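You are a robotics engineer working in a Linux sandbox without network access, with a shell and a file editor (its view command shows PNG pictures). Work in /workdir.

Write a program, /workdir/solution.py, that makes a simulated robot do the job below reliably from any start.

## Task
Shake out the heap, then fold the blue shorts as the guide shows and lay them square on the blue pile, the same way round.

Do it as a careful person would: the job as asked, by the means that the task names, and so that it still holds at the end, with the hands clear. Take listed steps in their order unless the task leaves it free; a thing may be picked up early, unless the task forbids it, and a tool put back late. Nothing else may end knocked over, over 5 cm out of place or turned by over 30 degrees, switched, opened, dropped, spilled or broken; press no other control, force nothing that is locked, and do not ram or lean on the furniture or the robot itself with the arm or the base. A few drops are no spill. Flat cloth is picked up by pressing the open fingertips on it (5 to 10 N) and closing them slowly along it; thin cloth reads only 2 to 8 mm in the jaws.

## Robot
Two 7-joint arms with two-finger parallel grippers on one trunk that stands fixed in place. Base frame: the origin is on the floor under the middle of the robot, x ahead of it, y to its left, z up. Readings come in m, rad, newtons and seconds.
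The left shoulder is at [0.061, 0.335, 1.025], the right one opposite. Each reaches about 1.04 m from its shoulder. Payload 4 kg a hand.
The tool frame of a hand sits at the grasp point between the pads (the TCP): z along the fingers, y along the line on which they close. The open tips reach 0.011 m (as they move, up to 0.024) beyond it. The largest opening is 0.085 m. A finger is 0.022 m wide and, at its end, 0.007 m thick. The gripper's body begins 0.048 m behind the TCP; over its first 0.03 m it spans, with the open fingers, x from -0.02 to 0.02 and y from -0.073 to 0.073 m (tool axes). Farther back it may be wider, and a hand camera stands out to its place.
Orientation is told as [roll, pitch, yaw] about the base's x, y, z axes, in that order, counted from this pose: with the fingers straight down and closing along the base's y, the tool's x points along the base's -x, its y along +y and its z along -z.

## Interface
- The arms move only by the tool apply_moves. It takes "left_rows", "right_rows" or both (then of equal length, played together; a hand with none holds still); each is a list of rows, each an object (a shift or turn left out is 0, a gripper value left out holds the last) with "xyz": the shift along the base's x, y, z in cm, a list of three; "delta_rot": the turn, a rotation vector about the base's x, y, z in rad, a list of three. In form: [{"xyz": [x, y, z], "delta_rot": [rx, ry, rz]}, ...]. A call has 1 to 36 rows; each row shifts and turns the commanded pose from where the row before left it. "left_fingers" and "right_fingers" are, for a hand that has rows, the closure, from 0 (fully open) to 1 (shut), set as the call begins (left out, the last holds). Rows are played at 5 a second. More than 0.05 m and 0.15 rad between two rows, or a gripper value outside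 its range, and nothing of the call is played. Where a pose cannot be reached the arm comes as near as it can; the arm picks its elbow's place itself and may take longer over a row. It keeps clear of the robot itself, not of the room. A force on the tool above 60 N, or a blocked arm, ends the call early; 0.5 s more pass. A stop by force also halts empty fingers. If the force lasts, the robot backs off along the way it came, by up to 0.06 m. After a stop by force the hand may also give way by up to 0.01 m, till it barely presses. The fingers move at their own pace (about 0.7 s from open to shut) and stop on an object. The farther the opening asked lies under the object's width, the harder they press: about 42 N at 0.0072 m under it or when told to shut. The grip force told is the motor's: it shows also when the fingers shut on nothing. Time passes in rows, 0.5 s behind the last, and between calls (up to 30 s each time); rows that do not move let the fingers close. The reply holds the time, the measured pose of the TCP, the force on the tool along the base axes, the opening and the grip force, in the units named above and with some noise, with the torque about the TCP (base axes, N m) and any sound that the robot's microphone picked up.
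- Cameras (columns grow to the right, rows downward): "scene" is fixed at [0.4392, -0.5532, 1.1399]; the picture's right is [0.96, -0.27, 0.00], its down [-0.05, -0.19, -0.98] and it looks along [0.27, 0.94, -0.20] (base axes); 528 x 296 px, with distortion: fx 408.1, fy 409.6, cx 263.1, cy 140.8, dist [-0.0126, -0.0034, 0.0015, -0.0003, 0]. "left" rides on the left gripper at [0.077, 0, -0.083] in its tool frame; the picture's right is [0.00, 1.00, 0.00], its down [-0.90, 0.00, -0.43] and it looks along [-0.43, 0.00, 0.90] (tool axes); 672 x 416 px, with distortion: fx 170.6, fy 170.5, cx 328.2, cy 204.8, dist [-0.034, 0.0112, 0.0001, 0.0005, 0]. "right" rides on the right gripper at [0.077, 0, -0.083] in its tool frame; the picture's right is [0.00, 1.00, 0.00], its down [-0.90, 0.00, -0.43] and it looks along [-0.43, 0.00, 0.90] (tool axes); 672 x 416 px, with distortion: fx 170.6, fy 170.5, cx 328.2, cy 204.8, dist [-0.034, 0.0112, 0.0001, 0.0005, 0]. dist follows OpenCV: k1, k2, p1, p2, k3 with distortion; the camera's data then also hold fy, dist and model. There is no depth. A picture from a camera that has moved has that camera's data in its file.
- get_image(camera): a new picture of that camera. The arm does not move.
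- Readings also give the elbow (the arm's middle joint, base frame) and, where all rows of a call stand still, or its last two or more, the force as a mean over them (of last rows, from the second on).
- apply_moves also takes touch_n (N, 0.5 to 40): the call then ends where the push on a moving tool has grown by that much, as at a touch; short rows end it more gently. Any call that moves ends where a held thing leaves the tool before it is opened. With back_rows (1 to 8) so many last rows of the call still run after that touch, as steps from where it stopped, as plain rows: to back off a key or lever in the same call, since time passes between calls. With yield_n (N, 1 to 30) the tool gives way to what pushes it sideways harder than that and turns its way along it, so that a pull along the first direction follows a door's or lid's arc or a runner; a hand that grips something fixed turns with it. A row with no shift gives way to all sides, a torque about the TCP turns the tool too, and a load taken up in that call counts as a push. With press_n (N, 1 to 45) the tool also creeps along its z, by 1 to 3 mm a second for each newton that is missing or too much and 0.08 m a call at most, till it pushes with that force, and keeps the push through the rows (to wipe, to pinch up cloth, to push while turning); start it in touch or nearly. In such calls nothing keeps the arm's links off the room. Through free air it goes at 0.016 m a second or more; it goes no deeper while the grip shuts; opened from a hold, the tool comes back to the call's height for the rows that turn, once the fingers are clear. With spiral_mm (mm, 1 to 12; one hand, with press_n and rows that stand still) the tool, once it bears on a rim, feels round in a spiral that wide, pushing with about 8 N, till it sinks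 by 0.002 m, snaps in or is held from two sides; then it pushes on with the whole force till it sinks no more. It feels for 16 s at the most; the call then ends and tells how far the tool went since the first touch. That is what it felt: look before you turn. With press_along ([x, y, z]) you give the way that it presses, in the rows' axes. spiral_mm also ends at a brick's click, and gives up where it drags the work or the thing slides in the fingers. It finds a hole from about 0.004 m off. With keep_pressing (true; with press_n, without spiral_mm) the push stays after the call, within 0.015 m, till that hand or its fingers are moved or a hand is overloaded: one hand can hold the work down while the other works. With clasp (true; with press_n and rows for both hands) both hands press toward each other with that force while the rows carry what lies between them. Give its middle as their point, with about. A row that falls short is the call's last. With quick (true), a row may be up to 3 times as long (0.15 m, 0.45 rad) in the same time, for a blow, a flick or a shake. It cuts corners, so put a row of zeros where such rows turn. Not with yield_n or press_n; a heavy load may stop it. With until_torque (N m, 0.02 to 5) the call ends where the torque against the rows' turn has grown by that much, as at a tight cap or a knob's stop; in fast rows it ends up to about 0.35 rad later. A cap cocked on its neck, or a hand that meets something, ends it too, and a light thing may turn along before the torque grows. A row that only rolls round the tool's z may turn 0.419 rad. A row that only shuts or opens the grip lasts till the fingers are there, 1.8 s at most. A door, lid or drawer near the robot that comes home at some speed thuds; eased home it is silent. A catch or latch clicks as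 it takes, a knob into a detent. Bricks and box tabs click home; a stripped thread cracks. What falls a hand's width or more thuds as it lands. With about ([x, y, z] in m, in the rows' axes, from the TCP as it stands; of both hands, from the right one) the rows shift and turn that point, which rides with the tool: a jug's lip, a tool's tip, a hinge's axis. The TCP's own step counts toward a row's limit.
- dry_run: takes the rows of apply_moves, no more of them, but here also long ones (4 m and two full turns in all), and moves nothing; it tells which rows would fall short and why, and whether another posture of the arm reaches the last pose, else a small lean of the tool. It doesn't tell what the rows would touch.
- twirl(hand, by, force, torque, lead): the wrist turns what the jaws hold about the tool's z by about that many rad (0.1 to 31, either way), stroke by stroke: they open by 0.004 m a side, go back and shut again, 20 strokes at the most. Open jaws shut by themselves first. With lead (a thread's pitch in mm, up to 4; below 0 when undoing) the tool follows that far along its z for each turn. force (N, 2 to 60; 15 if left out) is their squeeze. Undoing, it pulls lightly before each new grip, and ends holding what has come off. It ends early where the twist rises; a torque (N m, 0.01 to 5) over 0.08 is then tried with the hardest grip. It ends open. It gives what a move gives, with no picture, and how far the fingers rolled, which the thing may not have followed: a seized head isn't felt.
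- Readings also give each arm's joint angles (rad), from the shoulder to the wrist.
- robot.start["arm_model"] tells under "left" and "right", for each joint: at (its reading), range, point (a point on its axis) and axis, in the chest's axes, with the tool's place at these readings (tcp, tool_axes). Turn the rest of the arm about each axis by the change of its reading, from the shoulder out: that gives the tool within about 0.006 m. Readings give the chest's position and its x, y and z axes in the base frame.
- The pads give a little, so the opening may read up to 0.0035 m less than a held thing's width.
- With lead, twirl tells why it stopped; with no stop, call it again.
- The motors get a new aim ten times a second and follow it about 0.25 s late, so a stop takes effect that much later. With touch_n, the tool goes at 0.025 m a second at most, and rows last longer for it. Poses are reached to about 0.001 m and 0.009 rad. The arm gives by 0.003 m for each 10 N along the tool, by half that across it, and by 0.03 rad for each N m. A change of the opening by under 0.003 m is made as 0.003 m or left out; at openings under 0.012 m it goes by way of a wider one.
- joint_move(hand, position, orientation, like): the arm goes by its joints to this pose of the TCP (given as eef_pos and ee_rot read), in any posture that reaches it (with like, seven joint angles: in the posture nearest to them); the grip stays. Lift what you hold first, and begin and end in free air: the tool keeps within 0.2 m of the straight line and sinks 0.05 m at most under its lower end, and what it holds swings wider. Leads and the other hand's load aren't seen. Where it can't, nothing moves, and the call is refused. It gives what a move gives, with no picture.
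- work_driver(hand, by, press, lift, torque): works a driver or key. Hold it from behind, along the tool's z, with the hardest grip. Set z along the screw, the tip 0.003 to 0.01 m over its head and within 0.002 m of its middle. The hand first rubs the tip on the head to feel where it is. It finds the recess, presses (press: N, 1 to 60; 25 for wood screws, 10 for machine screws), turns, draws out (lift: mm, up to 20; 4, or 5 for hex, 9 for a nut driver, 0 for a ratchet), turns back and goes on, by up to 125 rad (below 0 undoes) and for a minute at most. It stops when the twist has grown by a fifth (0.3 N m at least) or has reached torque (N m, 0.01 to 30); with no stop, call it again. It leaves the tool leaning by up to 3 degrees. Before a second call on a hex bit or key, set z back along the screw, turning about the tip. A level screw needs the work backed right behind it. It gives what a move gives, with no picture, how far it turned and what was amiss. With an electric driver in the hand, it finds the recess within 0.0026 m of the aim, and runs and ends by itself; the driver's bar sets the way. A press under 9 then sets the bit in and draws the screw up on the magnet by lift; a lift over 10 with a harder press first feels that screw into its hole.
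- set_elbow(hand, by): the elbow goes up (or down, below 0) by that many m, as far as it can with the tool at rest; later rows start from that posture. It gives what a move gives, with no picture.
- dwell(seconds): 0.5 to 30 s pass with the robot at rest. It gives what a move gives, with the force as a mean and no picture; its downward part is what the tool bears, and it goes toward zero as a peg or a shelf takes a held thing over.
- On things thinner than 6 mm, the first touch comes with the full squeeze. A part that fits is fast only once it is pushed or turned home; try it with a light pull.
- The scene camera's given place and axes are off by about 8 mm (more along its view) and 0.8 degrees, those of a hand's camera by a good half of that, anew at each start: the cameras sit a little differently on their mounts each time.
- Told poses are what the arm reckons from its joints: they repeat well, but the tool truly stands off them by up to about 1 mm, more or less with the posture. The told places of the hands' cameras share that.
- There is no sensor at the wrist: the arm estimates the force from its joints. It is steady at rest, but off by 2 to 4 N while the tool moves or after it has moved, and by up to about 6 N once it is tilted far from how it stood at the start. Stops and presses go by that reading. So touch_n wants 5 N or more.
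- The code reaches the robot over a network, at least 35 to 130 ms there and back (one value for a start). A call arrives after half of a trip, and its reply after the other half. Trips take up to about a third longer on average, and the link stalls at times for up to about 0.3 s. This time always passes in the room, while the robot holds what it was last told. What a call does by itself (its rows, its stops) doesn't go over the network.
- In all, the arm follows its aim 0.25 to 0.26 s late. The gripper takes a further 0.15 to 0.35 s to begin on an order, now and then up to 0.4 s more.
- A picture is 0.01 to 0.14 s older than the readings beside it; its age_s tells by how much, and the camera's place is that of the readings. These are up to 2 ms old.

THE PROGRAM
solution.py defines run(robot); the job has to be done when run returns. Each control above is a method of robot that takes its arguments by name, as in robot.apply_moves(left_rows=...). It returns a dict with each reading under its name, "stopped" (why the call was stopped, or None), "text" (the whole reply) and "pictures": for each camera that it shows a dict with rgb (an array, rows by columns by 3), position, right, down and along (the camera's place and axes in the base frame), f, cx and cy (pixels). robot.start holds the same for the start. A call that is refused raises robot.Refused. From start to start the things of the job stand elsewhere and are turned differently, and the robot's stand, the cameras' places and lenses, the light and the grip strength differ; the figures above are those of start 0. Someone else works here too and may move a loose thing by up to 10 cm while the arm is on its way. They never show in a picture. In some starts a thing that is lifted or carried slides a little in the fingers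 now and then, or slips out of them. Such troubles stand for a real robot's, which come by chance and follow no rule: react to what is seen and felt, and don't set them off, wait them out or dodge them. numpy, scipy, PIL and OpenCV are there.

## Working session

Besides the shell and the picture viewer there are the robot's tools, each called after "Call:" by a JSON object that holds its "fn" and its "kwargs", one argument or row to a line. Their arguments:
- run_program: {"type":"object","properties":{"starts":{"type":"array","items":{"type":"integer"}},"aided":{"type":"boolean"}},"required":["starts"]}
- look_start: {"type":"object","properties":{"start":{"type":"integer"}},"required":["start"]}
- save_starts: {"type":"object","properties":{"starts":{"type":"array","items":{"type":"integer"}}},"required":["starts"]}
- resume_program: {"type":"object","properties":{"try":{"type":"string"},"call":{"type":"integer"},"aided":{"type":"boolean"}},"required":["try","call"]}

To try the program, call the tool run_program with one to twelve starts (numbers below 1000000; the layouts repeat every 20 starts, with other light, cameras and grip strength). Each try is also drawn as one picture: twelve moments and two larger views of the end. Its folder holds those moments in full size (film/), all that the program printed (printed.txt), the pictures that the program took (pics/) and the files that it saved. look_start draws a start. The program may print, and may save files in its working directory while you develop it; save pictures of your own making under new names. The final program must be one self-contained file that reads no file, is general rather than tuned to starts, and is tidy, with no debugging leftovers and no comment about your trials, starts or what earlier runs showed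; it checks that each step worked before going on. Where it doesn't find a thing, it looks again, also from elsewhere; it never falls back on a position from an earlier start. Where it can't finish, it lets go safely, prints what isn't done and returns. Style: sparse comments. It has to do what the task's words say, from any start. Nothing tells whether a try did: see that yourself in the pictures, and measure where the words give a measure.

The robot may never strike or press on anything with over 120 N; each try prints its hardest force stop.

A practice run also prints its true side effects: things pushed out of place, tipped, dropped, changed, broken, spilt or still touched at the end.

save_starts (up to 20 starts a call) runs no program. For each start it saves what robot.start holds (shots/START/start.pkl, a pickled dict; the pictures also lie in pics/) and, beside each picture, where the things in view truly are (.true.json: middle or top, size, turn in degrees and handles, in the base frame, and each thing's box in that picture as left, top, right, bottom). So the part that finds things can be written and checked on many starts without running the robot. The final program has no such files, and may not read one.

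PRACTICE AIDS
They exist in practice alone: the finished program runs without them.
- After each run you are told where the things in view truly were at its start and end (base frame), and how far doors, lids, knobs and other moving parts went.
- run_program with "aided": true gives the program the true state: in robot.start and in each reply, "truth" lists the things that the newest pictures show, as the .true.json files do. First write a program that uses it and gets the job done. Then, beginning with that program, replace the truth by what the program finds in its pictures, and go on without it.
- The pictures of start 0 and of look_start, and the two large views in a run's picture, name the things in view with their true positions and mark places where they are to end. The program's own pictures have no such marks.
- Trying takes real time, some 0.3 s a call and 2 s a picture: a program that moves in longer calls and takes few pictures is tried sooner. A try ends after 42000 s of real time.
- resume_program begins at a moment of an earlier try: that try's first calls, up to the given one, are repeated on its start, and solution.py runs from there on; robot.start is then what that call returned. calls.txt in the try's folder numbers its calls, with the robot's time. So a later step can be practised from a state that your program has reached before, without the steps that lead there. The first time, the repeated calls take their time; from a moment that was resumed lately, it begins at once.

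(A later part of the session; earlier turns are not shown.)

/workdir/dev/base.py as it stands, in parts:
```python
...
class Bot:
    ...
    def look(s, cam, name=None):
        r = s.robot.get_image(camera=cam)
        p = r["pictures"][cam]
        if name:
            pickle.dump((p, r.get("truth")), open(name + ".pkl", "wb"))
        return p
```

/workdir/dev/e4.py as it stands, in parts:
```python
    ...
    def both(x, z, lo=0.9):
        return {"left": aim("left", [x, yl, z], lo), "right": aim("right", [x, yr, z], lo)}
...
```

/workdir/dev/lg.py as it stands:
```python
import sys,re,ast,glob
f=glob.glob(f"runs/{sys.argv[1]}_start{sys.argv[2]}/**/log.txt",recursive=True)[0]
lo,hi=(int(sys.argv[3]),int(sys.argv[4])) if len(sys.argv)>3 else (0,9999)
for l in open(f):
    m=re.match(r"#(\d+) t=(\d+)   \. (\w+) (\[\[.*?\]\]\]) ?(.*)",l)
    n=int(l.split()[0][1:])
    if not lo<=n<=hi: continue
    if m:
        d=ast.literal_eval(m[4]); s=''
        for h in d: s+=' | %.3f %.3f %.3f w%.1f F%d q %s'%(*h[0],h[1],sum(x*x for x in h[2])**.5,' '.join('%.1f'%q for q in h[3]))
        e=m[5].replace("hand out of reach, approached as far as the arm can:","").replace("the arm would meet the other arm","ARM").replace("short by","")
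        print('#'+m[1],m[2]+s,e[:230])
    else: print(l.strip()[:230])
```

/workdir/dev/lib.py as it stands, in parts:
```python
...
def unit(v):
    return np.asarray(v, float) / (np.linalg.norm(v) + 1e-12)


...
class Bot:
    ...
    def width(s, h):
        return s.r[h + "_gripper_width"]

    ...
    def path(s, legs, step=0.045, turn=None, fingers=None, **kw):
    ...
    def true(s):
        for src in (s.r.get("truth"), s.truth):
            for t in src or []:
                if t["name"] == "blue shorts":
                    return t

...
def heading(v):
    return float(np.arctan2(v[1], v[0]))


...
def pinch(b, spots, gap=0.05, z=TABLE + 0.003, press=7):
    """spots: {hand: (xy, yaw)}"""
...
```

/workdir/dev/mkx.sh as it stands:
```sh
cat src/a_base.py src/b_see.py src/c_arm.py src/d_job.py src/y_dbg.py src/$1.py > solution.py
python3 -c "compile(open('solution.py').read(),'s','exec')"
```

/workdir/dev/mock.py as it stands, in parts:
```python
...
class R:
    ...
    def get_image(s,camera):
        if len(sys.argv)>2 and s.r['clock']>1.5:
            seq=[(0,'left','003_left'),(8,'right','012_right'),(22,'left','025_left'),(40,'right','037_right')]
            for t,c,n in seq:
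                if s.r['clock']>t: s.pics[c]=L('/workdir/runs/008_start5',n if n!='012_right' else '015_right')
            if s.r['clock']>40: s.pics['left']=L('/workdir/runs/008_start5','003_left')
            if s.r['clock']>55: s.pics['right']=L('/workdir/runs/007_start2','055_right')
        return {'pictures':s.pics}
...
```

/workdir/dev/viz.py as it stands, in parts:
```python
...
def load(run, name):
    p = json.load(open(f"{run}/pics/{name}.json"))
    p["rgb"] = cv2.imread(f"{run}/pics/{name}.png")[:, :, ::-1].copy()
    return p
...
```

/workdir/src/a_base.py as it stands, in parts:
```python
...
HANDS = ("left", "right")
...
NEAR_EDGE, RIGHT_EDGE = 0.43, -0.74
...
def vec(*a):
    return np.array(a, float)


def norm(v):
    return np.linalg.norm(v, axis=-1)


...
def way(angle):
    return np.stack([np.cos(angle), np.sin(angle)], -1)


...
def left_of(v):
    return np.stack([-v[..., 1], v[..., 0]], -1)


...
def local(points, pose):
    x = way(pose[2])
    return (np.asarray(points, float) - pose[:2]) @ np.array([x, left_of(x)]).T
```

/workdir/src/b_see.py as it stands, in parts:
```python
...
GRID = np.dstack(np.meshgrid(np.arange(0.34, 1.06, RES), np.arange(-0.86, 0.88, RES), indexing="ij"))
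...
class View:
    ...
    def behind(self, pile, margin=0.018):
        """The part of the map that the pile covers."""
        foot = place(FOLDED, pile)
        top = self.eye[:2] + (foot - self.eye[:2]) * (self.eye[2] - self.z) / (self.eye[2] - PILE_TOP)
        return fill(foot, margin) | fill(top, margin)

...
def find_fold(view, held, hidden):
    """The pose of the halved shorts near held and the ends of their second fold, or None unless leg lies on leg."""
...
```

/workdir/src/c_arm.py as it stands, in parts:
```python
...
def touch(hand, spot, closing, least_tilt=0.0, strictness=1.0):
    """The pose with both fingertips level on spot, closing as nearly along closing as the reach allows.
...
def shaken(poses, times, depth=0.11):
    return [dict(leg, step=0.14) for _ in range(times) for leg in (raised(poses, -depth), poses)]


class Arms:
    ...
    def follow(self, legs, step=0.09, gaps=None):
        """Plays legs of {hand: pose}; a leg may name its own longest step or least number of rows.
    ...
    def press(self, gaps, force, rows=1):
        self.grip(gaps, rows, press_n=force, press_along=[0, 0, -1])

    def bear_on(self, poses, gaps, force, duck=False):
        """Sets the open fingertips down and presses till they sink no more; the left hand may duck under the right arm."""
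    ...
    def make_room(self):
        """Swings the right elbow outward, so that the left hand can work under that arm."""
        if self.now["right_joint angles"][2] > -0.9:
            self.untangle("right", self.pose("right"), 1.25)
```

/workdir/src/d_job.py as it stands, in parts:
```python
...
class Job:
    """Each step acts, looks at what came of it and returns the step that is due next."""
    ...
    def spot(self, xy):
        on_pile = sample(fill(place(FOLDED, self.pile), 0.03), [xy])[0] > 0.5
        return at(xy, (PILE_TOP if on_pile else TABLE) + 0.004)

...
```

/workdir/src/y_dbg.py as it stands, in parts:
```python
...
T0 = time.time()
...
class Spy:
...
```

View /workdir/runs/033_start19/film.png

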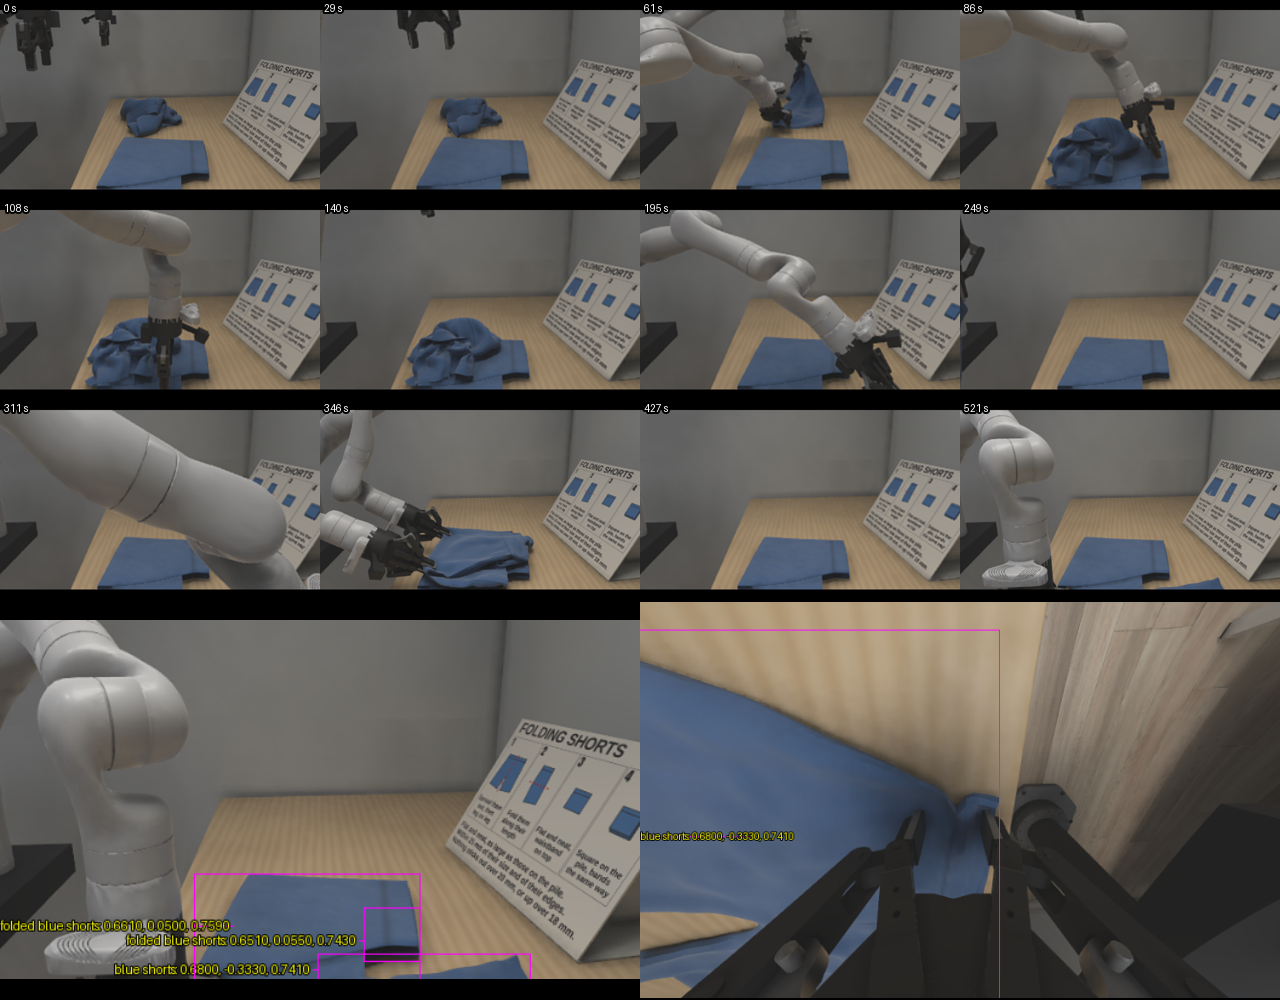

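```bash
cd /workdir && for a in "033 19 164 176" "033 9 104 116" "033 18 90 102" "030 1 78 90"; do echo == $a; python3 dev/lg.py $a | cut -c1-215; set -- $a; grep -h " calib " runs/$1_start$2/log.txt; done; sed -n 163,172p runs/033_start19/calls.txt | cut -c1-150
```

```text
== 033 19 164 176
#164 323 | 0.572 -0.146 0.882 w30.4 F1 q 0.4 0.8 -0.7 1.5 1.3 0.6 0.4 | 0.371 -0.487 0.887 w29.6 F1 q -0.6 0.2 -0.2 2.3 0.3 0.3 -2.0 
#165 326 | 0.541 0.080 1.161 w85.3 F2 q 0.3 0.5 -0.5 0.9 0.4 1.6 -0.7 | 0.540 -0.419 1.160 w85.3 F2 q -0.9 0.5 -1.2 1.2 0.5 1.6 -0.2 
#166 t=326 pile p43 [0.665, 0.051, -0.152] 1.0
#166 t=326     true [[[0.661, 0.05, 0.759], -99.0], [[0.651, 0.055, 0.743], -100.0]]
#168 t=326 survey p45 0.105
#168 t=326     true [[0.526, -0.603, 0.736], [0.567, -0.667, 0.752], [0.739, -0.23, 0.771], [0.729, -0.233, 0.736]] [0.605, -0.127, 0.755] 0.46 0.772
#168 t=326 STEP fold_onto_pile
#168 t=326 fold2 p45 [0.593, -0.136, 4.142] [[0.604, -0.117, 4.107], [[0.456, -0.338], [0.664, -0.498]]] [[-0.023, -0.001], -0.035, 1.0, [0.004, 0.267], [0, 0, -1, 1, -1, None], 0.006, 87]
#168 t=326     true [[0.526, -0.603, 0.736], [0.567, -0.667, 0.752], [0.739, -0.23, 0.771], [0.729, -0.233, 0.736]] [0.605, -0.127, 0.755] 0.46 0.772
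#169 330 | 0.477 -0.354 0.762 w75.2 F1 q 1.0 1.3 -0.5 0.6 0.7 1.0 -0.7 | 0.628 -0.471 0.759 w75.2 F2 q -0.6 1.1 -0.7 1.3 0.7 1.0 -0.9 
#170 331 | 0.477 -0.355 0.756 w76.0 F6 q 1.0 1.3 -0.5 0.6 0.7 1.0 -0.7 | 0.628 -0.471 0.754 w75.6 F6 q -0.6 1.1 -0.7 1.3 0.7 1.0 -0.9 
#171 332 | 0.477 -0.356 0.755 w76.5 F9 q 1.0 1.3 -0.5 0.6 0.7 1.0 -0.7 | 0.628 -0.471 0.753 w76.5 F9 q -0.6 1.1 -0.7 1.3 0.7 1.0 -0.9 
#172 336 | 0.478 -0.357 0.766 w9.6 F10 q 1.0 1.3 -0.5 0.6 0.7 1.0 -0.7 | 0.628 -0.472 0.764 w10.4 F11 q -0.6 1.1 -0.7 1.3 0.7 1.0 -0.9 
#173 340 | 0.772 0.156 1.086 w8.8 F3 q -0.0 0.8 -0.8 0.7 0.8 1.3 1.2 | 0.742 -0.039 1.090 w8.8 F3 q 0.5 0.8 0.2 0.7 0.0 1.3 -2.2 
#174 t=340 hang2 p46 0.195 [8.8, 8.8]
#174 t=340     true [[0.782, 0.107, 0.776], [0.693, -0.039, 0.899], [0.817, 0.017, 0.847], [0.778, 0.198, 0.793]] [0.835, 0.186, 0.836] 0.12 1.094
#175 346 | 0.553 0.181 0.797 w8.4 F4 q 0.3 1.0 -0.4 2.4 2.4 1.4 -1.3 | 0.524 -0.011 0.796 w8.8 F1 q 1.6 1.2 0.9 2.2 -0.3 -0.5 -2.7 
#176 t=346 laid2 p47 0.002
#176 t=346     true [[0.756, 0.107, 0.768], [0.713, -0.077, 0.769], [0.778, 0.019, 0.793], [0.836, 0.148, 0.753]] [0.809, 0.195, 0.782] 0.33 0.807
#14 t=35 calib p4 {'left': [0.01, -0.002, 0.002], 'right': [0.005, -0.001, 0.001]}
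== 033 9 104 116
#104 254 | 0.573 -0.217 0.881 w30.0 F2 q 0.7 0.9 -0.5 1.3 1.0 0.6 0.6 | 0.372 -0.557 0.889 w29.6 F2 q -1.0 0.3 -0.5 2.2 0.3 0.4 -1.8 
#105 256 | 0.540 0.003 1.160 w84.7 F2 q 0.6 0.6 -0.2 0.7 0.2 1.7 -0.7 | 0.540 -0.420 1.159 w84.7 F1 q -0.8 0.5 -1.1 1.2 0.5 1.6 -0.2 
#106 t=256 pile p23 [0.664, -0.026, 0.073] 0.957
#106 t=256     true [[[0.662, -0.026, 0.759], -85.0], [[0.653, -0.028, 0.743], -86.0]]
#108 t=256 survey p25 0.105
#108 t=256     true [[0.508, -0.678, 0.736], [0.546, -0.711, 0.757], [0.75, -0.302, 0.763], [0.702, -0.333, 0.766]] [0.608, -0.194, 0.739] 0.45 0.779
#108 t=256 STEP fold_onto_pile
#108 t=256 fold2 p25 [0.594, -0.205, 4.142] [[0.607, -0.184, 4.09], [[0.458, -0.405], [0.657, -0.564]]] [[-0.024, -0.001], -0.051, 1.0, [0.008, 0.263], [2, -1, -1, 0, 1, None], 0.006, 85]
#108 t=256     true [[0.508, -0.678, 0.736], [0.546, -0.711, 0.757], [0.75, -0.302, 0.763], [0.702, -0.333, 0.766]] [0.608, -0.194, 0.739] 0.45 0.779
#109 259 | 0.477 -0.421 0.762 w74.7 F2 q 1.1 1.3 -0.1 0.6 0.6 0.7 -0.8 | 0.621 -0.535 0.759 w74.7 F1 q -0.7 1.1 -0.7 1.2 0.7 1.1 -0.8 
#110 261 | 0.478 -0.422 0.759 w75.1 F5 q 1.1 1.3 -0.1 0.6 0.6 0.7 -0.8 | 0.622 -0.535 0.754 w75.9 F10 q -0.7 1.1 -0.7 1.2 0.7 1.0 -0.8 
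#111 262 | 0.479 -0.422 0.757 w75.5 F6 q 1.1 1.3 -0.1 0.6 0.6 0.7 -0.8 | 0.622 -0.535 0.754 w75.9 F10 q -0.7 1.1 -0.7 1.2 0.7 1.0 -0.8 
#112 265 | 0.480 -0.423 0.765 w9.6 F13 q 1.1 1.3 -0.1 0.6 0.6 0.7 -0.8 | 0.625 -0.534 0.764 w8.9 F9 q -0.7 1.1 -0.7 1.2 0.7 1.0 -0.8 
#113 268 | 0.744 0.095 1.084 w7.0 F3 q 0.2 0.8 -0.5 0.7 0.6 1.3 0.9 | 0.757 -0.093 1.089 w7.0 F4 q 0.2 0.8 -0.6 0.7 0.6 1.3 -2.0 
#114 t=268 hang2 p26 0.187 [7.0, 7.0]
#114 t=268     true [[0.77, 0.079, 0.768], [0.753, -0.112, 0.901], [0.864, -0.011, 0.846], [0.867, 0.116, 0.819]] [0.862, 0.158, 0.863] 0.15 1.096
#115 276 | 0.526 0.082 0.795 w7.0 F1 q 1.1 1.0 0.4 2.3 -0.5 -1.0 1.0 | 0.540 -0.108 0.796 w3.7 F1 q 1.6 1.4 1.1 2.2 0.2 -0.4 -3.1 
#116 t=276 laid2 p27 0.002
#116 t=276     true [[0.825, 0.076, 0.738], [0.72, -0.125, 0.769], [0.794, -0.015, 0.789], [0.81, 0.124, 0.789]] [0.764, 0.161, 0.774] 0.32 0.806
#14 t=35 calib p4 {'left': [0.002, 0.004, 0.0], 'right': [0.003, 0.001, 0.0]}
== 033 18 90 102
#90 212 | 0.573 -0.184 0.880 w30.5 F1 q 0.5 0.9 -0.7 1.4 1.2 0.7 0.4 | 0.364 -0.534 0.889 w30.5 F1 q -0.9 0.2 -0.4 2.3 0.3 0.4 -1.8 
#91 215 | 0.539 0.039 1.159 w85.2 F1 q 0.4 0.5 -0.4 0.8 0.4 1.7 -0.7 | 0.540 -0.420 1.159 w85.2 F0 q -0.8 0.4 -1.0 1.2 0.4 1.5 -0.1 
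#92 t=215 pile p20 [0.679, 0.009, 0.03] 0.957
#92 t=215     true [[[0.674, 0.011, 0.759], -88.0], [[0.664, 0.007, 0.743], -89.0]]
#94 t=215 survey p22 0.11
#94 t=215     true [[0.535, -0.701, 0.739], [0.573, -0.662, 0.766], [0.749, -0.261, 0.765], [0.735, -0.27, 0.736]] [0.606, -0.156, 0.74] 0.47 0.785
#94 t=215 STEP fold_onto_pile
#94 t=215 fold2 p22 [0.594, -0.169, 4.142] [[0.61, -0.154, 4.076], [[0.452, -0.369], [0.661, -0.539]]] [[-0.021, 0.006], -0.065, 1.0, [0.001, 0.27], [1, 0, -2, 1, 1, None], 0.005, 86]
#94 t=215     true [[0.535, -0.701, 0.739], [0.573, -0.662, 0.766], [0.749, -0.261, 0.765], [0.735, -0.27, 0.736]] [0.606, -0.156, 0.74] 0.47 0.785
#95 218 | 0.472 -0.386 0.762 w75.1 F0 q 1.0 1.3 -0.4 0.6 0.7 0.9 -0.7 | 0.634 -0.518 0.758 w75.1 F2 q -0.6 1.1 -0.6 1.2 0.6 1.0 -0.7 
#96 220 | 0.473 -0.387 0.757 w76.1 F7 q 1.0 1.3 -0.4 0.6 0.7 0.9 -0.7 | 0.635 -0.518 0.754 w76.1 F7 q -0.6 1.1 -0.6 1.2 0.6 1.0 -0.7 
#97 221 | 0.474 -0.387 0.756 w76.8 F9 q 1.0 1.3 -0.4 0.6 0.7 0.9 -0.7 | 0.635 -0.518 0.753 w76.3 F9 q -0.6 1.1 -0.6 1.2 0.6 1.0 -0.8 
#98 225 | 0.476 -0.388 0.766 w11.5 F11 q 1.0 1.3 -0.4 0.6 0.7 0.9 -0.7 | 0.636 -0.519 0.764 w12.5 F10 q -0.6 1.1 -0.6 1.2 0.6 1.0 -0.7 
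#99 230 | 0.763 0.134 1.085 w6.7 F3 q 0.1 0.8 -0.7 0.7 0.7 1.3 1.0 | 0.771 -0.081 1.092 w9.1 F2 q 0.5 0.8 0.3 0.7 -0.1 1.2 -1.8 
#100 t=230 hang2 p23 0.213 [6.7, 9.1]
#100 t=230     true [[0.705, 0.095, 0.769], [0.77, -0.102, 0.929], [0.86, -0.002, 0.838], [0.774, 0.144, 0.78]] [0.831, 0.171, 0.829] 0.14 1.093
#101 235 | 0.545 0.124 0.796 w6.7 F3 q 0.6 1.0 -0.2 2.3 2.4 1.3 -1.5 | 0.552 -0.088 0.795 w9.1 F5 q 1.3 1.1 0.7 2.3 -0.4 -0.7 -2.3 
#102 t=235 laid2 p24 0.001
#102 t=235     true [[0.75, 0.099, 0.768], [0.69, -0.102, 0.782], [0.811, 0.0, 0.787], [0.823, 0.125, 0.755]] [0.802, 0.18, 0.787] 0.33 0.803
#14 t=34 calib p4 {'left': [-0.005, -0.005, -0.001], 'right': [-0.001, -0.0, -0.0]}
== 030 1 78 90
#78 174 | 0.573 -0.224 0.879 w30.5 F2 q 0.6 0.9 -0.5 1.2 1.1 0.7 0.5 | 0.369 -0.572 0.880 w30.0 F1 q -1.1 0.3 -0.5 2.2 0.4 0.4 -1.8 
#79 177 | 0.540 -0.001 1.160 w85.3 F3 q 0.6 0.6 -0.3 0.7 0.3 1.7 -0.7 | 0.540 -0.419 1.160 w85.3 F1 q -0.9 0.5 -1.3 1.1 0.5 1.6 -0.2 
#80 t=177 pile p17 [0.642, -0.029, -0.031] 0.967
#80 t=177     true [[[0.639, -0.03, 0.759], -91.0], [[0.628, -0.035, 0.743], -92.0]]
#82 t=177 survey p19 0.111
#82 t=177     true [[0.523, -0.706, 0.739], [0.575, -0.738, 0.749], [0.758, -0.302, 0.76], [0.751, -0.322, 0.743]] [0.608, -0.201, 0.739] 0.47 0.769
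#82 t=177 STEP fold_onto_pile
#82 t=177 fold2 p19 [0.594, -0.213, 4.142] [[0.613, -0.193, 4.087], [[0.458, -0.412], [0.673, -0.567]]] [[-0.027, 0.005], -0.054, 1.0, [0.002, 0.268], [1, -1, -2, 1, 1, None], 0.003, 87]
#82 t=177     true [[0.523, -0.706, 0.739], [0.575, -0.738, 0.749], [0.758, -0.302, 0.76], [0.751, -0.322, 0.743]] [0.608, -0.201, 0.739] 0.47 0.769
#83 180 | 0.478 -0.426 0.763 w75.2 F2 q 1.1 1.3 -0.1 0.6 0.7 0.7 -0.9 | 0.646 -0.548 0.759 w75.5 F4 q -0.7 1.2 -0.8 1.1 0.8 1.1 -0.7 
#84 181 | 0.479 -0.427 0.757 w76.7 F7 q 1.1 1.4 -0.1 0.6 0.7 0.7 -0.9 | 0.646 -0.548 0.755 w76.0 F6 q -0.7 1.2 -0.8 1.1 0.8 1.1 -0.7 
#85 182 | 0.479 -0.428 0.756 w77.2 F9 q 1.2 1.4 -0.1 0.6 0.7 0.7 -0.9 | 0.647 -0.548 0.754 w76.5 F9 q -0.7 1.2 -0.8 1.1 0.8 1.1 -0.7 
#86 186 | 0.481 -0.430 0.765 w8.5 F12 q 1.2 1.3 -0.1 0.6 0.7 0.7 -0.9 | 0.650 -0.546 0.764 w14.0 F10 q -0.7 1.2 -0.8 1.1 0.8 1.1 -0.7 
#87 190 | 0.734 0.087 1.083 w7.5 F4 q 0.2 0.8 -0.8 0.7 0.8 1.4 1.0 | 0.729 -0.124 1.092 w10.0 F4 q 0.3 0.7 -0.1 0.7 0.1 1.3 -2.0 
#88 t=190 hang2 p20 0.21 [7.5, 10.0]
#88 t=190     true [[0.713, 0.067, 0.769], [0.675, -0.15, 0.903], [0.807, -0.061, 0.849], [0.719, 0.108, 0.785]] [0.765, 0.117, 0.837] 0.13 1.096
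#89 196 | 0.517 0.093 0.796 w7.5 F5 q 0.6 1.0 -0.3 2.4 2.4 1.3 -1.5 | 0.510 -0.120 0.797 w10.0 F1 q 1.6 1.3 1.0 2.3 -0.1 -0.5 -2.8 
#90 t=196 laid2 p21 0.003
#90 t=196     true [[0.823, 0.07, 0.748], [0.698, -0.156, 0.774], [0.763, -0.061, 0.792], [0.815, 0.119, 0.769]] [0.766, 0.125, 0.784] 0.36 0.806
#14 t=36 calib p4 {'left': [-0.003, -0.005, -0.0], 'right': [-0.001, 0.003, -0.0]}
163 322.0 s apply_moves
164 323.4 s apply_moves
165 326.3 s apply_moves
166 326.4 s get_image
167 326.7 s get_image
168 326.8 s get_image
169 329.6 s apply_moves
170 330.8 s apply_moves
171 332.0 s apply_moves
172 336.5 s apply_moves
```

```bash
cd /workdir && cat > src/z_res.py <<'EOF'


CASES = {326: ([0.665, 0.051, -0.152], [0.01, -0.002, 0.002], [0.005, -0.001, 0.001], [0.593, -0.136, 4.142]),
         256: ([0.664, -0.026, 0.073], [0.002, 0.004, 0.0], [0.003, 0.001, 0.0], [0.594, -0.205, 4.142]),
         215: ([0.679, 0.009, 0.03], [-0.005, -0.005, -0.001], [-0.001, -0.0, -0.0], [0.594, -0.169, 4.142]),
         177: ([0.642, -0.029, -0.031], [-0.003, -0.005, -0.0], [-0.001, 0.003, -0.0], [0.594, -0.213, 4.142])}
VAR = dict(inset=None, force=10, gap=0.075)
OLD = {326: 0.046, 256: 0.046, 215: 0.034, 177: 0.03}


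def run(robot):
    spy = Spy(robot, 9000)
    job = Job(spy)
    arms = job.arms
    key = min(CASES, key=lambda t: abs(t - robot.start["clock"]))
    job.pile, cl, cr, held = map(np.array, CASES[key])
    arms.camera_error = {"left": cl, "right": cr}
    def top(tag):
        spy.get_image(camera="right")
        t = [t for t in spy.truth or [] if t["name"] == "blue shorts"][0]
        c = np.array(t["own_corners"])
        print(tag, str(np.column_stack([local(c[:, :2], held) * 1000, c[:, 2] * 1000 - 735]).round().astype(int).tolist()).replace(" ", ""), [round(arms.width(h) * 1000, 1) for h in HANDS])
    try:
        job.look("right", shots=2)
        off_table = (GRID[..., 0] < NEAR_EDGE - 0.02) | (GRID[..., 1] < RIGHT_EDGE - 0.03)
        held, ends = find_fold(job.view, held, job.view.behind(job.pile, 0.005) | off_table)
        across = unit(ends[0] - ends[1])
        spots = {"left": ends[0] - 0.03 * across, "right": ends[1] + (VAR["inset"] or OLD[key]) * across}
        left = norm(ends[0] - ends[1]) / 2 - 0.015
        lying = vec(*(spots["left"] - left * across), heading(-left_of(across)))
        arms.make_room()
        poses = {h: touch(h, job.spot(spots[h]), way(lying[2]), 0.0, 3)[0] for h in HANDS}
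        arms.bear_on(poses, both(VAR["gap"]), VAR["force"])
        top("on   ")
        arms.press(both(0.0), VAR["force"])
        arms.holding = set(HANDS)
        top("shut ")
        span = norm(spots["left"] - spots["right"]) + 0.008
        pair = partial(job.on_fold, (left, left - span))
        hang = pair(vec(0.66, -0.22, min(lying[2], 0.8)), 0.0, 1.08, 0.0)
        arms.follow([pair(lying, 0.02, 0.82, 0.0, step=0.04)], step=0.07)
        top("z.82 ")
        arms.follow([pair(lying, 0.08, 0.97, 0.0), hang], step=0.07)
        top("hang ")
        arms.follow([*shaken(hang, 1, 0.05)], step=0.07)
        top("shake")
    except Exception:
        print(traceback.format_exc()[-700:])
    print("real", int(time.time() - T0))
EOF
sh dev/mkx.sh z_res
```

```text
(no output)
```

Call:
{"fn": "resume_program", "kwargs": {
  "try": "033_start18",
  "call": 91,
  "aided": true
}}

```text
start 18: the program ran to its end; ended at 229 s after 14 calls; force stops 0; side effects: keep shorts is still touched; picture: runs/034_start18/film.png
truly, at the start (base frame, m): blue shorts middle [0.641, 0.435, 0.767], its own corners (two of the hem, then the upper outer ends) [[0.619, 0.484, 0.736], [0.604, 0.354, 0.736], [0.617, 0.365, 0.763], [0.591, 0.42, 0.737]], the middle of its top edge [0.672, 0.358, 0.803], 21% lying open; folded blue shorts middle [0.674, 0.011, 0.759], turned -88.0 degrees; folded blue shorts middle [0.664, 0.007, 0.743], turned -89.0 degrees
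truly, at the end (base frame, m): blue shorts middle [0.653, -0.2, 0.977], its own corners (two of the hem, then the upper outer ends) [[0.757, -0.297, 0.89], [0.727, -0.333, 0.945], [0.733, -0.188, 0.843], [0.684, -0.21, 0.829]], the middle of its top edge [0.596, -0.073, 0.835], 11% lying open; folded blue shorts middle [0.674, 0.011, 0.759], turned -88.0 degrees; folded blue shorts middle [0.664, 0.007, 0.743], turned -89.0 degrees
on    [[484,264,4],[429,271,32],[2,177,30],[18,170,1]] [76.3, 76.3]
shut  [[464,266,5],[407,271,33],[30,179,31],[39,173,1]] [11.5, 12.7]
z.82  [[410,269,4],[359,273,29],[33,179,27],[43,172,1]] [10.1, 12.5]
hang  [[53,201,156],[89,200,216],[7,115,99],[58,86,98]] [10.1, 12.5]
shake [[31,204,155],[75,201,210],[-41,119,106],[5,92,94]] [10.1, 12.5]
real 1264
```

Call:
{"fn": "resume_program", "kwargs": {
  "try": "033_start9",
  "call": 105,
  "aided": true
}}

```text
start 9: the program ran to its end; ended at 270 s after 14 calls; force stops 0; side effects: keep shorts is still touched; picture: runs/035_start9/film.png
truly, at the start (base frame, m): blue shorts middle [0.641, 0.435, 0.767], its own corners (two of the hem, then the upper outer ends) [[0.619, 0.484, 0.736], [0.604, 0.354, 0.736], [0.617, 0.365, 0.763], [0.591, 0.42, 0.737]], the middle of its top edge [0.672, 0.358, 0.803], 21% lying open; folded blue shorts middle [0.662, -0.026, 0.759], turned -85.0 degrees; folded blue shorts middle [0.653, -0.028, 0.743], turned -86.0 degrees
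truly, at the end (base frame, m): blue shorts middle [0.645, -0.208, 0.977], its own corners (two of the hem, then the upper outer ends) [[0.73, -0.309, 0.876], [0.699, -0.338, 0.927], [0.712, -0.196, 0.843], [0.694, -0.237, 0.844]], the middle of its top edge [0.569, -0.116, 0.828], 10% lying open; folded blue shorts middle [0.662, -0.026, 0.759], turned -85.0 degrees; folded blue shorts middle [0.653, -0.028, 0.743], turned -86.0 degrees
on    [[459,208,1],[463,259,23],[13,185,28],[65,165,30]] [75.5, 76.2]
shut  [[447,215,1],[434,260,27],[32,173,36],[53,179,28]] [11.8, 8.9]
z.82  [[429,225,2],[401,252,23],[32,173,34],[53,178,28]] [11.1, 8.1]
hang  [[20,171,138],[71,166,190],[-42,90,104],[3,101,107]] [11.1, 8.1]
shake [[40,170,140],[77,164,193],[-52,93,107],[-7,102,107]] [11.1, 8.1]
real 1449
```

```bash
cd /workdir && python3 - <<'EOF'
s=open('src/z_res.py').read()
a=s.index('        arms.bear_on(poses'); b=s.index('    except Exception')
s=s[:a]+'''        arms.pinch(poses, both(VAR["gap"]), VAR["force"])
        print([round(arms.width(h) * 1000, 1) for h in HANDS])
        span = norm(spots["left"] - spots["right"]) + 0.008
        pair = partial(job.on_fold, (left, left - span))
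        hang = pair(vec(0.66, -0.22, min(lying[2], 0.8)), 0.0, 1.08, 0.0)
        arms.follow([pair(lying, 0.02, 0.82, 0.0, step=0.04), pair(lying, 0.08, 0.97, 0.0), hang, *shaken(hang, 1, 0.05)], step=0.07)
        top("shake")
        arms.follow([pair(job.pile, 0.1, 1.08, 0.3)], step=0.07)
        top("pile ")
'''+s[b:]
open('src/z_res.py','w').write(s)
EOF
sh dev/mkx.sh z_res
```

```text
(no output)
```

Call:
{"fn": "resume_program", "kwargs": {
  "try": "033_start18",
  "call": 91,
  "aided": true
}}

```text
start 18: the program ran to its end; ended at 230 s after 10 calls; force stops 0; side effects: keep shorts is still touched; picture: runs/036_start18/film.png
truly, at the start (base frame, m): blue shorts middle [0.641, 0.435, 0.767], its own corners (two of the hem, then the upper outer ends) [[0.619, 0.484, 0.736], [0.604, 0.354, 0.736], [0.617, 0.365, 0.763], [0.591, 0.42, 0.737]], the middle of its top edge [0.672, 0.358, 0.803], 21% lying open; folded blue shorts middle [0.674, 0.011, 0.759], turned -88.0 degrees; folded blue shorts middle [0.664, 0.007, 0.743], turned -89.0 degrees
truly, at the end (base frame, m): blue shorts middle [0.782, 0.032, 0.979], its own corners (two of the hem, then the upper outer ends) [[0.783, -0.108, 0.888], [0.743, -0.112, 0.948], [0.835, -0.012, 0.843], [0.78, 0.004, 0.832]], the middle of its top edge [0.8, 0.165, 0.837], 10% lying open; folded blue shorts middle [0.674, 0.011, 0.759], turned -88.0 degrees; folded blue shorts middle [0.664, 0.007, 0.743], turned -89.0 degrees
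[11.5, 12.7]
shake [[48,202,148],[87,196,207],[-5,114,89],[46,92,83]] [10.1, 12.5]
pile  [[-152,125,154],[-118,91,210],[-262,112,112],[-241,57,98]] [7.7, 8.4]
real 121
```

Call:
{"fn": "resume_program", "kwargs": {
  "try": "033_start9",
  "call": 105,
  "aided": true
}}

```text
start 9: the program ran to its end; ended at 270 s after 10 calls; force stops 0; side effects: keep shorts is still touched; picture: runs/037_start9/film.png
truly, at the start (base frame, m): blue shorts middle [0.641, 0.435, 0.767], its own corners (two of the hem, then the upper outer ends) [[0.619, 0.484, 0.736], [0.604, 0.354, 0.736], [0.617, 0.365, 0.763], [0.591, 0.42, 0.737]], the middle of its top edge [0.672, 0.358, 0.803], 21% lying open; folded blue shorts middle [0.662, -0.026, 0.759], turned -85.0 degrees; folded blue shorts middle [0.653, -0.028, 0.743], turned -86.0 degrees
truly, at the end (base frame, m): blue shorts middle [0.774, 0.006, 0.985], its own corners (two of the hem, then the upper outer ends) [[0.791, -0.119, 0.878], [0.732, -0.118, 0.92], [0.864, -0.02, 0.861], [0.811, -0.04, 0.855]], the middle of its top edge [0.805, 0.136, 0.847], 12% lying open; folded blue shorts middle [0.662, -0.026, 0.759], turned -85.0 degrees; folded blue shorts middle [0.653, -0.028, 0.743], turned -86.0 degrees; shorts folding guide middle [1.057, 0.237, 0.868], turned -72.0 degrees
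[10.7, 6.3]
shake [[31,171,132],[74,159,180],[-50,92,92],[-4,100,99]] [8.1, 6.3]
pile  [[-157,109,143],[-128,67,185],[-280,111,124],[-233,79,119]] [8.1, 6.3]
real 129
```

```bash
cd /workdir && sed -i 's/spots\["right"\]) + 0.008/spots["right"]) - 0.003/' src/z_res.py && sh dev/mkx.sh z_res
```

```text
(no output)
```

Call:
{"fn": "resume_program", "kwargs": {
  "try": "033_start18",
  "call": 91,
  "aided": true
}}

```text
start 18: the program ran to its end; ended at 229 s after 10 calls; force stops 0; side effects: keep shorts is still touched; picture: runs/038_start18/film.png
truly, at the start (base frame, m): blue shorts middle [0.641, 0.435, 0.767], its own corners (two of the hem, then the upper outer ends) [[0.619, 0.484, 0.736], [0.604, 0.354, 0.736], [0.617, 0.365, 0.763], [0.591, 0.42, 0.737]], the middle of its top edge [0.672, 0.358, 0.803], 21% lying open; folded blue shorts middle [0.674, 0.011, 0.759], turned -88.0 degrees; folded blue shorts middle [0.664, 0.007, 0.743], turned -89.0 degrees
truly, at the end (base frame, m): blue shorts middle [0.793, 0.038, 0.976], its own corners (two of the hem, then the upper outer ends) [[0.798, -0.102, 0.888], [0.75, -0.1, 0.941], [0.861, -0.008, 0.845], [0.808, 0.011, 0.829]], the middle of its top edge [0.836, 0.171, 0.841], 11% lying open; folded blue shorts middle [0.674, 0.011, 0.759], turned -88.0 degrees; folded blue shorts middle [0.664, 0.007, 0.743], turned -89.0 degrees
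[11.5, 12.7]
shake [[55,199,152],[91,191,211],[2,115,88],[55,89,87]] [10.8, 12.5]
pile  [[-152,120,153],[-126,81,206],[-261,110,107],[-247,56,94]] [9.1, 9.6]
real 117
```

Call:
{"fn": "resume_program", "kwargs": {
  "try": "033_start9",
  "call": 105,
  "aided": true
}}

```text
start 9: the program ran to its end; ended at 271 s after 10 calls; force stops 0; side effects: keep shorts is still touched; picture: runs/039_start9/film.png
truly, at the start (base frame, m): blue shorts middle [0.641, 0.435, 0.767], its own corners (two of the hem, then the upper outer ends) [[0.619, 0.484, 0.736], [0.604, 0.354, 0.736], [0.617, 0.365, 0.763], [0.591, 0.42, 0.737]], the middle of its top edge [0.672, 0.358, 0.803], 21% lying open; folded blue shorts middle [0.662, -0.026, 0.759], turned -85.0 degrees; folded blue shorts middle [0.653, -0.028, 0.743], turned -86.0 degrees
truly, at the end (base frame, m): blue shorts middle [0.786, 0.058, 0.957], its own corners (two of the hem, then the upper outer ends) [[0.797, 0.086, 0.775], [0.746, -0.111, 0.911], [0.862, -0.005, 0.85], [0.801, 0.115, 0.798]], the middle of its top edge [0.889, 0.129, 0.872], 14% lying open; folded blue shorts middle [0.662, -0.026, 0.759], turned -85.0 degrees; folded blue shorts middle [0.653, -0.028, 0.743], turned -86.0 degrees; shorts folding guide middle [1.057, 0.237, 0.868], turned -72.0 degrees
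[7.8, 9.2]
shake [[-22,-21,39],[35,166,176],[-80,81,103],[-10,-42,51]] [6.7, 8.5]
pile  [[-338,2,42],[-140,73,176],[-296,102,116],[-365,-19,63]] [6.7, 8.5]
real 123
```

```bash
cd /workdir && python3 - <<'EOF'
s=open('src/z_res.py').read()
s=s.replace('''        print([round(arms.width(h) * 1000, 1) for h in HANDS])\n''','''        top("shut ")\n''').replace("- 0.003","+ 0.004")
s=s.replace('''        top("shake")\n        arms.follow([pair(job.pile, 0.1, 1.08, 0.3)], step=0.07)\n        top("pile ")\n''','''        top("shake")\n''')
s=s.replace("VAR = dict(inset=None, force=10, gap=0.075)","VAR = dict(inset=0.07, force=10, gap=0.075)")
open('src/z_res.py','w').write(s)
EOF
sh dev/mkx.sh z_res
```

```text
(no output)
```

Call:
{"fn": "resume_program", "kwargs": {
  "try": "033_start9",
  "call": 105,
  "aided": true
}}

```text
start 9: the program ran to its end; ended at 268 s after 9 calls; force stops 0; side effects: keep shorts is still touched; picture: runs/040_start9/film.png
truly, at the start (base frame, m): blue shorts middle [0.641, 0.435, 0.767], its own corners (two of the hem, then the upper outer ends) [[0.619, 0.484, 0.736], [0.604, 0.354, 0.736], [0.617, 0.365, 0.763], [0.591, 0.42, 0.737]], the middle of its top edge [0.672, 0.358, 0.803], 21% lying open; folded blue shorts middle [0.662, -0.026, 0.759], turned -85.0 degrees; folded blue shorts middle [0.653, -0.028, 0.743], turned -86.0 degrees
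truly, at the end (base frame, m): blue shorts middle [0.634, -0.191, 0.965], its own corners (two of the hem, then the upper outer ends) [[0.712, -0.29, 0.861], [0.662, -0.309, 0.907], [0.716, -0.174, 0.839], [0.678, -0.204, 0.823]], the middle of its top edge [0.574, -0.079, 0.821], 10% lying open; folded blue shorts middle [0.662, -0.026, 0.759], turned -85.0 degrees; folded blue shorts middle [0.653, -0.028, 0.743], turned -86.0 degrees
shut  [[443,215,1],[435,257,26],[37,173,40],[53,180,27]] [8.9, 10.4]
shake [[42,143,126],[79,116,175],[-61,82,100],[-10,68,86]] [7.8, 8.5]
real 94
```

```bash
cd /workdir && sed -i 's/^VAR = .*/VAR = dict(inset=0.046, force=17, gap=0.075)/' src/z_res.py && sh dev/mkx.sh z_res
```

```text
(no output)
```

Call:
{"fn": "resume_program", "kwargs": {
  "try": "033_start9",
  "call": 105,
  "aided": true
}}

```text
start 9: the program ran to its end; ended at 270 s after 9 calls; force stops 0; side effects: keep shorts is still touched; picture: runs/041_start9/film.png
truly, at the start (base frame, m): blue shorts middle [0.641, 0.435, 0.767], its own corners (two of the hem, then the upper outer ends) [[0.619, 0.484, 0.736], [0.604, 0.354, 0.736], [0.617, 0.365, 0.763], [0.591, 0.42, 0.737]], the middle of its top edge [0.672, 0.358, 0.803], 21% lying open; folded blue shorts middle [0.662, -0.026, 0.759], turned -85.0 degrees; folded blue shorts middle [0.653, -0.028, 0.743], turned -86.0 degrees
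truly, at the end (base frame, m): blue shorts middle [0.644, -0.192, 0.961], its own corners (two of the hem, then the upper outer ends) [[0.74, -0.286, 0.859], [0.69, -0.313, 0.906], [0.73, -0.17, 0.833], [0.699, -0.213, 0.829]], the middle of its top edge [0.591, -0.078, 0.816], 11% lying open; folded blue shorts middle [0.662, -0.026, 0.759], turned -85.0 degrees; folded blue shorts middle [0.653, -0.028, 0.743], turned -86.0 degrees
shut  [[444,217,1],[432,263,26],[34,169,41],[65,171,30]] [14.1, 8.5]
shake [[28,163,123],[65,143,171],[-70,89,92],[-19,90,92]] [8.5, 7.8]
real 108
```

```bash
cd /workdir && sed -i 's/^VAR = .*/VAR = dict(inset=0.058, force=10, gap=0.085)/' src/z_res.py && sh dev/mkx.sh z_res
```

```text
(no output)
```

Call:
{"fn": "resume_program", "kwargs": {
  "try": "033_start9",
  "call": 105,
  "aided": true
}}

```text
start 9: the program ran to its end; ended at 269 s after 9 calls; force stops 0; side effects: keep shorts is still touched; picture: runs/042_start9/film.png
truly, at the start (base frame, m): blue shorts middle [0.641, 0.435, 0.767], its own corners (two of the hem, then the upper outer ends) [[0.619, 0.484, 0.736], [0.604, 0.354, 0.736], [0.617, 0.365, 0.763], [0.591, 0.42, 0.737]], the middle of its top edge [0.672, 0.358, 0.803], 21% lying open; folded blue shorts middle [0.662, -0.026, 0.759], turned -85.0 degrees; folded blue shorts middle [0.653, -0.028, 0.743], turned -86.0 degrees
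truly, at the end (base frame, m): blue shorts middle [0.652, -0.199, 0.973], its own corners (two of the hem, then the upper outer ends) [[0.751, -0.287, 0.881], [0.706, -0.326, 0.914], [0.733, -0.184, 0.849], [0.708, -0.23, 0.841]], the middle of its top edge [0.598, -0.099, 0.818], 9% lying open; folded blue shorts middle [0.662, -0.026, 0.759], turned -85.0 degrees; folded blue shorts middle [0.653, -0.028, 0.743], turned -86.0 degrees
shut  [[440,219,1],[432,263,26],[42,182,37],[60,188,26]] [10.7, 10.7]
shake [[21,176,144],[71,159,181],[-62,101,109],[-9,108,104]] [9.2, 7.0]
real 92
```

```bash
cd /workdir && grep -h -A1 " ext " runs/033_start{0,9,3}/log.txt | grep ext | cut -c1-250; cat dev/pv.py; cat dev/ff.py | head -30; python3 - <<'EOF'
import json
d=json.load(open('shots/0/pics/000_right.true.json')) if __import__('os').path.exists('shots/0/pics/000_right.true.json') else None
print(json.dumps(d)[:2500])
EOF
ls shots/0 shots/0/pics
```

```text
#144 t=344     ext [[0.512, 0.073, 0.791], [0.627, -0.186, 0.773], [0.8, -0.132, 0.78], [0.736, 0.185, 0.773]] [0.669, -0.004, 0.778]
#161 t=398     ext [[0.512, 0.077, 0.785], [0.627, -0.186, 0.77], [0.801, -0.137, 0.773], [0.737, 0.185, 0.771]] [0.668, -0.004, 0.776]
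#123 t=288     ext [[0.514, 0.111, 0.78], [0.544, -0.141, 0.785], [0.725, -0.148, 0.78], [0.744, 0.206, 0.747]] [0.663, 0.046, 0.778]
#223 t=500     ext [[0.515, 0.113, 0.789], [0.55, -0.166, 0.773], [0.745, -0.146, 0.78], [0.787, 0.136, 0.789]] [0.647, -0.003, 0.779]
#95 t=202     ext [[0.515, -0.148, 0.77], [0.718, -0.162, 0.774], [0.809, 0.106, 0.777], [0.538, 0.124, 0.788]] [0.648, -0.011, 0.778]
#138 t=343     ext [[0.517, -0.154, 0.767], [0.715, -0.162, 0.784], [0.806, 0.11, 0.775], [0.538, 0.125, 0.78]] [0.648, -0.011, 0.777]
"""pv.py RUN k [starts]: k-th 'placed' top view in the pile frame, with template"""
import sys; exec(open('dev/env.py').read())
R=sys.argv[1]; ks=[int(k) for k in sys.argv[2].split(',')]; ims=[]; res=0.0011
for r in tv.runs(R):
    s=r.split('start')[1]
    if len(sys.argv)>3 and s not in sys.argv[3].split(','): continue
    T=[t for t in tv.tags(r) if t[0]=='placed']
    for k in ks:
        if not T[k:][:1]: continue
        n=T[k][1]-1; pile=pile_at(r,n); p=L(r,n); p['position']=p['position']-station(0)[1]@cam_err(r)['left']
        X,Y=np.meshgrid(np.arange(0.19,-0.19,-res),np.arange(0.21,-0.21,-res),indexing='ij')
        P=place(np.dstack([X,Y]),pile); u,v=viz.project(p,np.dstack([P,np.full(X.shape,0.775)]))
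        im=cv2.remap(p['rgb'][:,:,::-1].copy(),u.astype(np.float32),v.astype(np.float32),cv2.INTER_CUBIC)
        im=cv2.convertScaleAbs(im,alpha=150/np.median(im.max(2)[100:250,100:250]))
        cv2.polylines(im,[np.round(np.column_stack([0.21-FOLDED[:,1],0.19-FOLDED[:,0]])/res).astype(np.int32)],True,(0,255,255),1)
        cv2.putText(im,f"s{s} t{T[k][2]}",(5,15),0,0.55,(0,0,255),2); ims.append(im)
c=min(4,len(ims))
while len(ims)%c: ims.append(ims[0]*0)
cv2.imwrite('v/b.png',np.vstack([np.hstack(ims[i:i+c]) for i in range(0,len(ims),c)]))
exec(open('dev/env.py').read())
for R in sys.argv[1].split(','):
  for r in tv.runs(R):
    for l in lines(r):
        m=re.match(r"#\d+ t=(\d+) fold2 p(\d+)",l)
        if not m: continue
        k=int(m[2]); held=np.array(vals(l)[0]); v=station_view(r,k,'right'); pile=pile_at(r,k)
        f=find_fold(v,held,v.behind(pile,0.005)|(GRID[...,0]<NEAR_EDGE-0.02)|(GRID[...,1]<RIGHT_EDGE-0.03))
        print(r,k,f is not None,[np.round(x,3).tolist() if not isinstance(x,list) and x is not None else x for x in SIZES])
{"time_s": 0.0, "things": [{"name": "blue shorts", "centre": [0.641, 0.435, 0.767], "corners": [[0.515, 0.557, 0.746], [0.597, 0.278, 0.743], [0.775, 0.392, 0.756], [0.75, 0.502, 0.766]], "top_z": 0.844, "own_corners": [[0.619, 0.484, 0.736], [0.604, 0.354, 0.736], [0.617, 0.365, 0.763], [0.591, 0.42, 0.737]], "lies_open": 0.21, "neck": [0.672, 0.358, 0.803], "box": [433, 224, 574, 311]}, {"name": "folded blue shorts", "centre": [0.688, -0.013, 0.759], "size": [0.317, 0.278, 0.016], "yaw": -66.0, "tilt": 0, "foot_top_z": [0.751, 0.767], "box": [263, 225, 391, 311]}, {"name": "folded blue shorts", "centre": [0.669, -0.005, 0.743], "size": [0.317, 0.278, 0.016], "yaw": -67.0, "tilt": 0, "foot_top_z": [0.732, 0.753], "box": [268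, 223, 390, 292]}]}
shots/0:
pics
start.pkl

shots/0/pics:
000_left.json
000_left.png
000_left.true.json
000_right.json
000_right.png
000_right.true.json
000_scene.json
000_scene.png
000_scene.true.json
```

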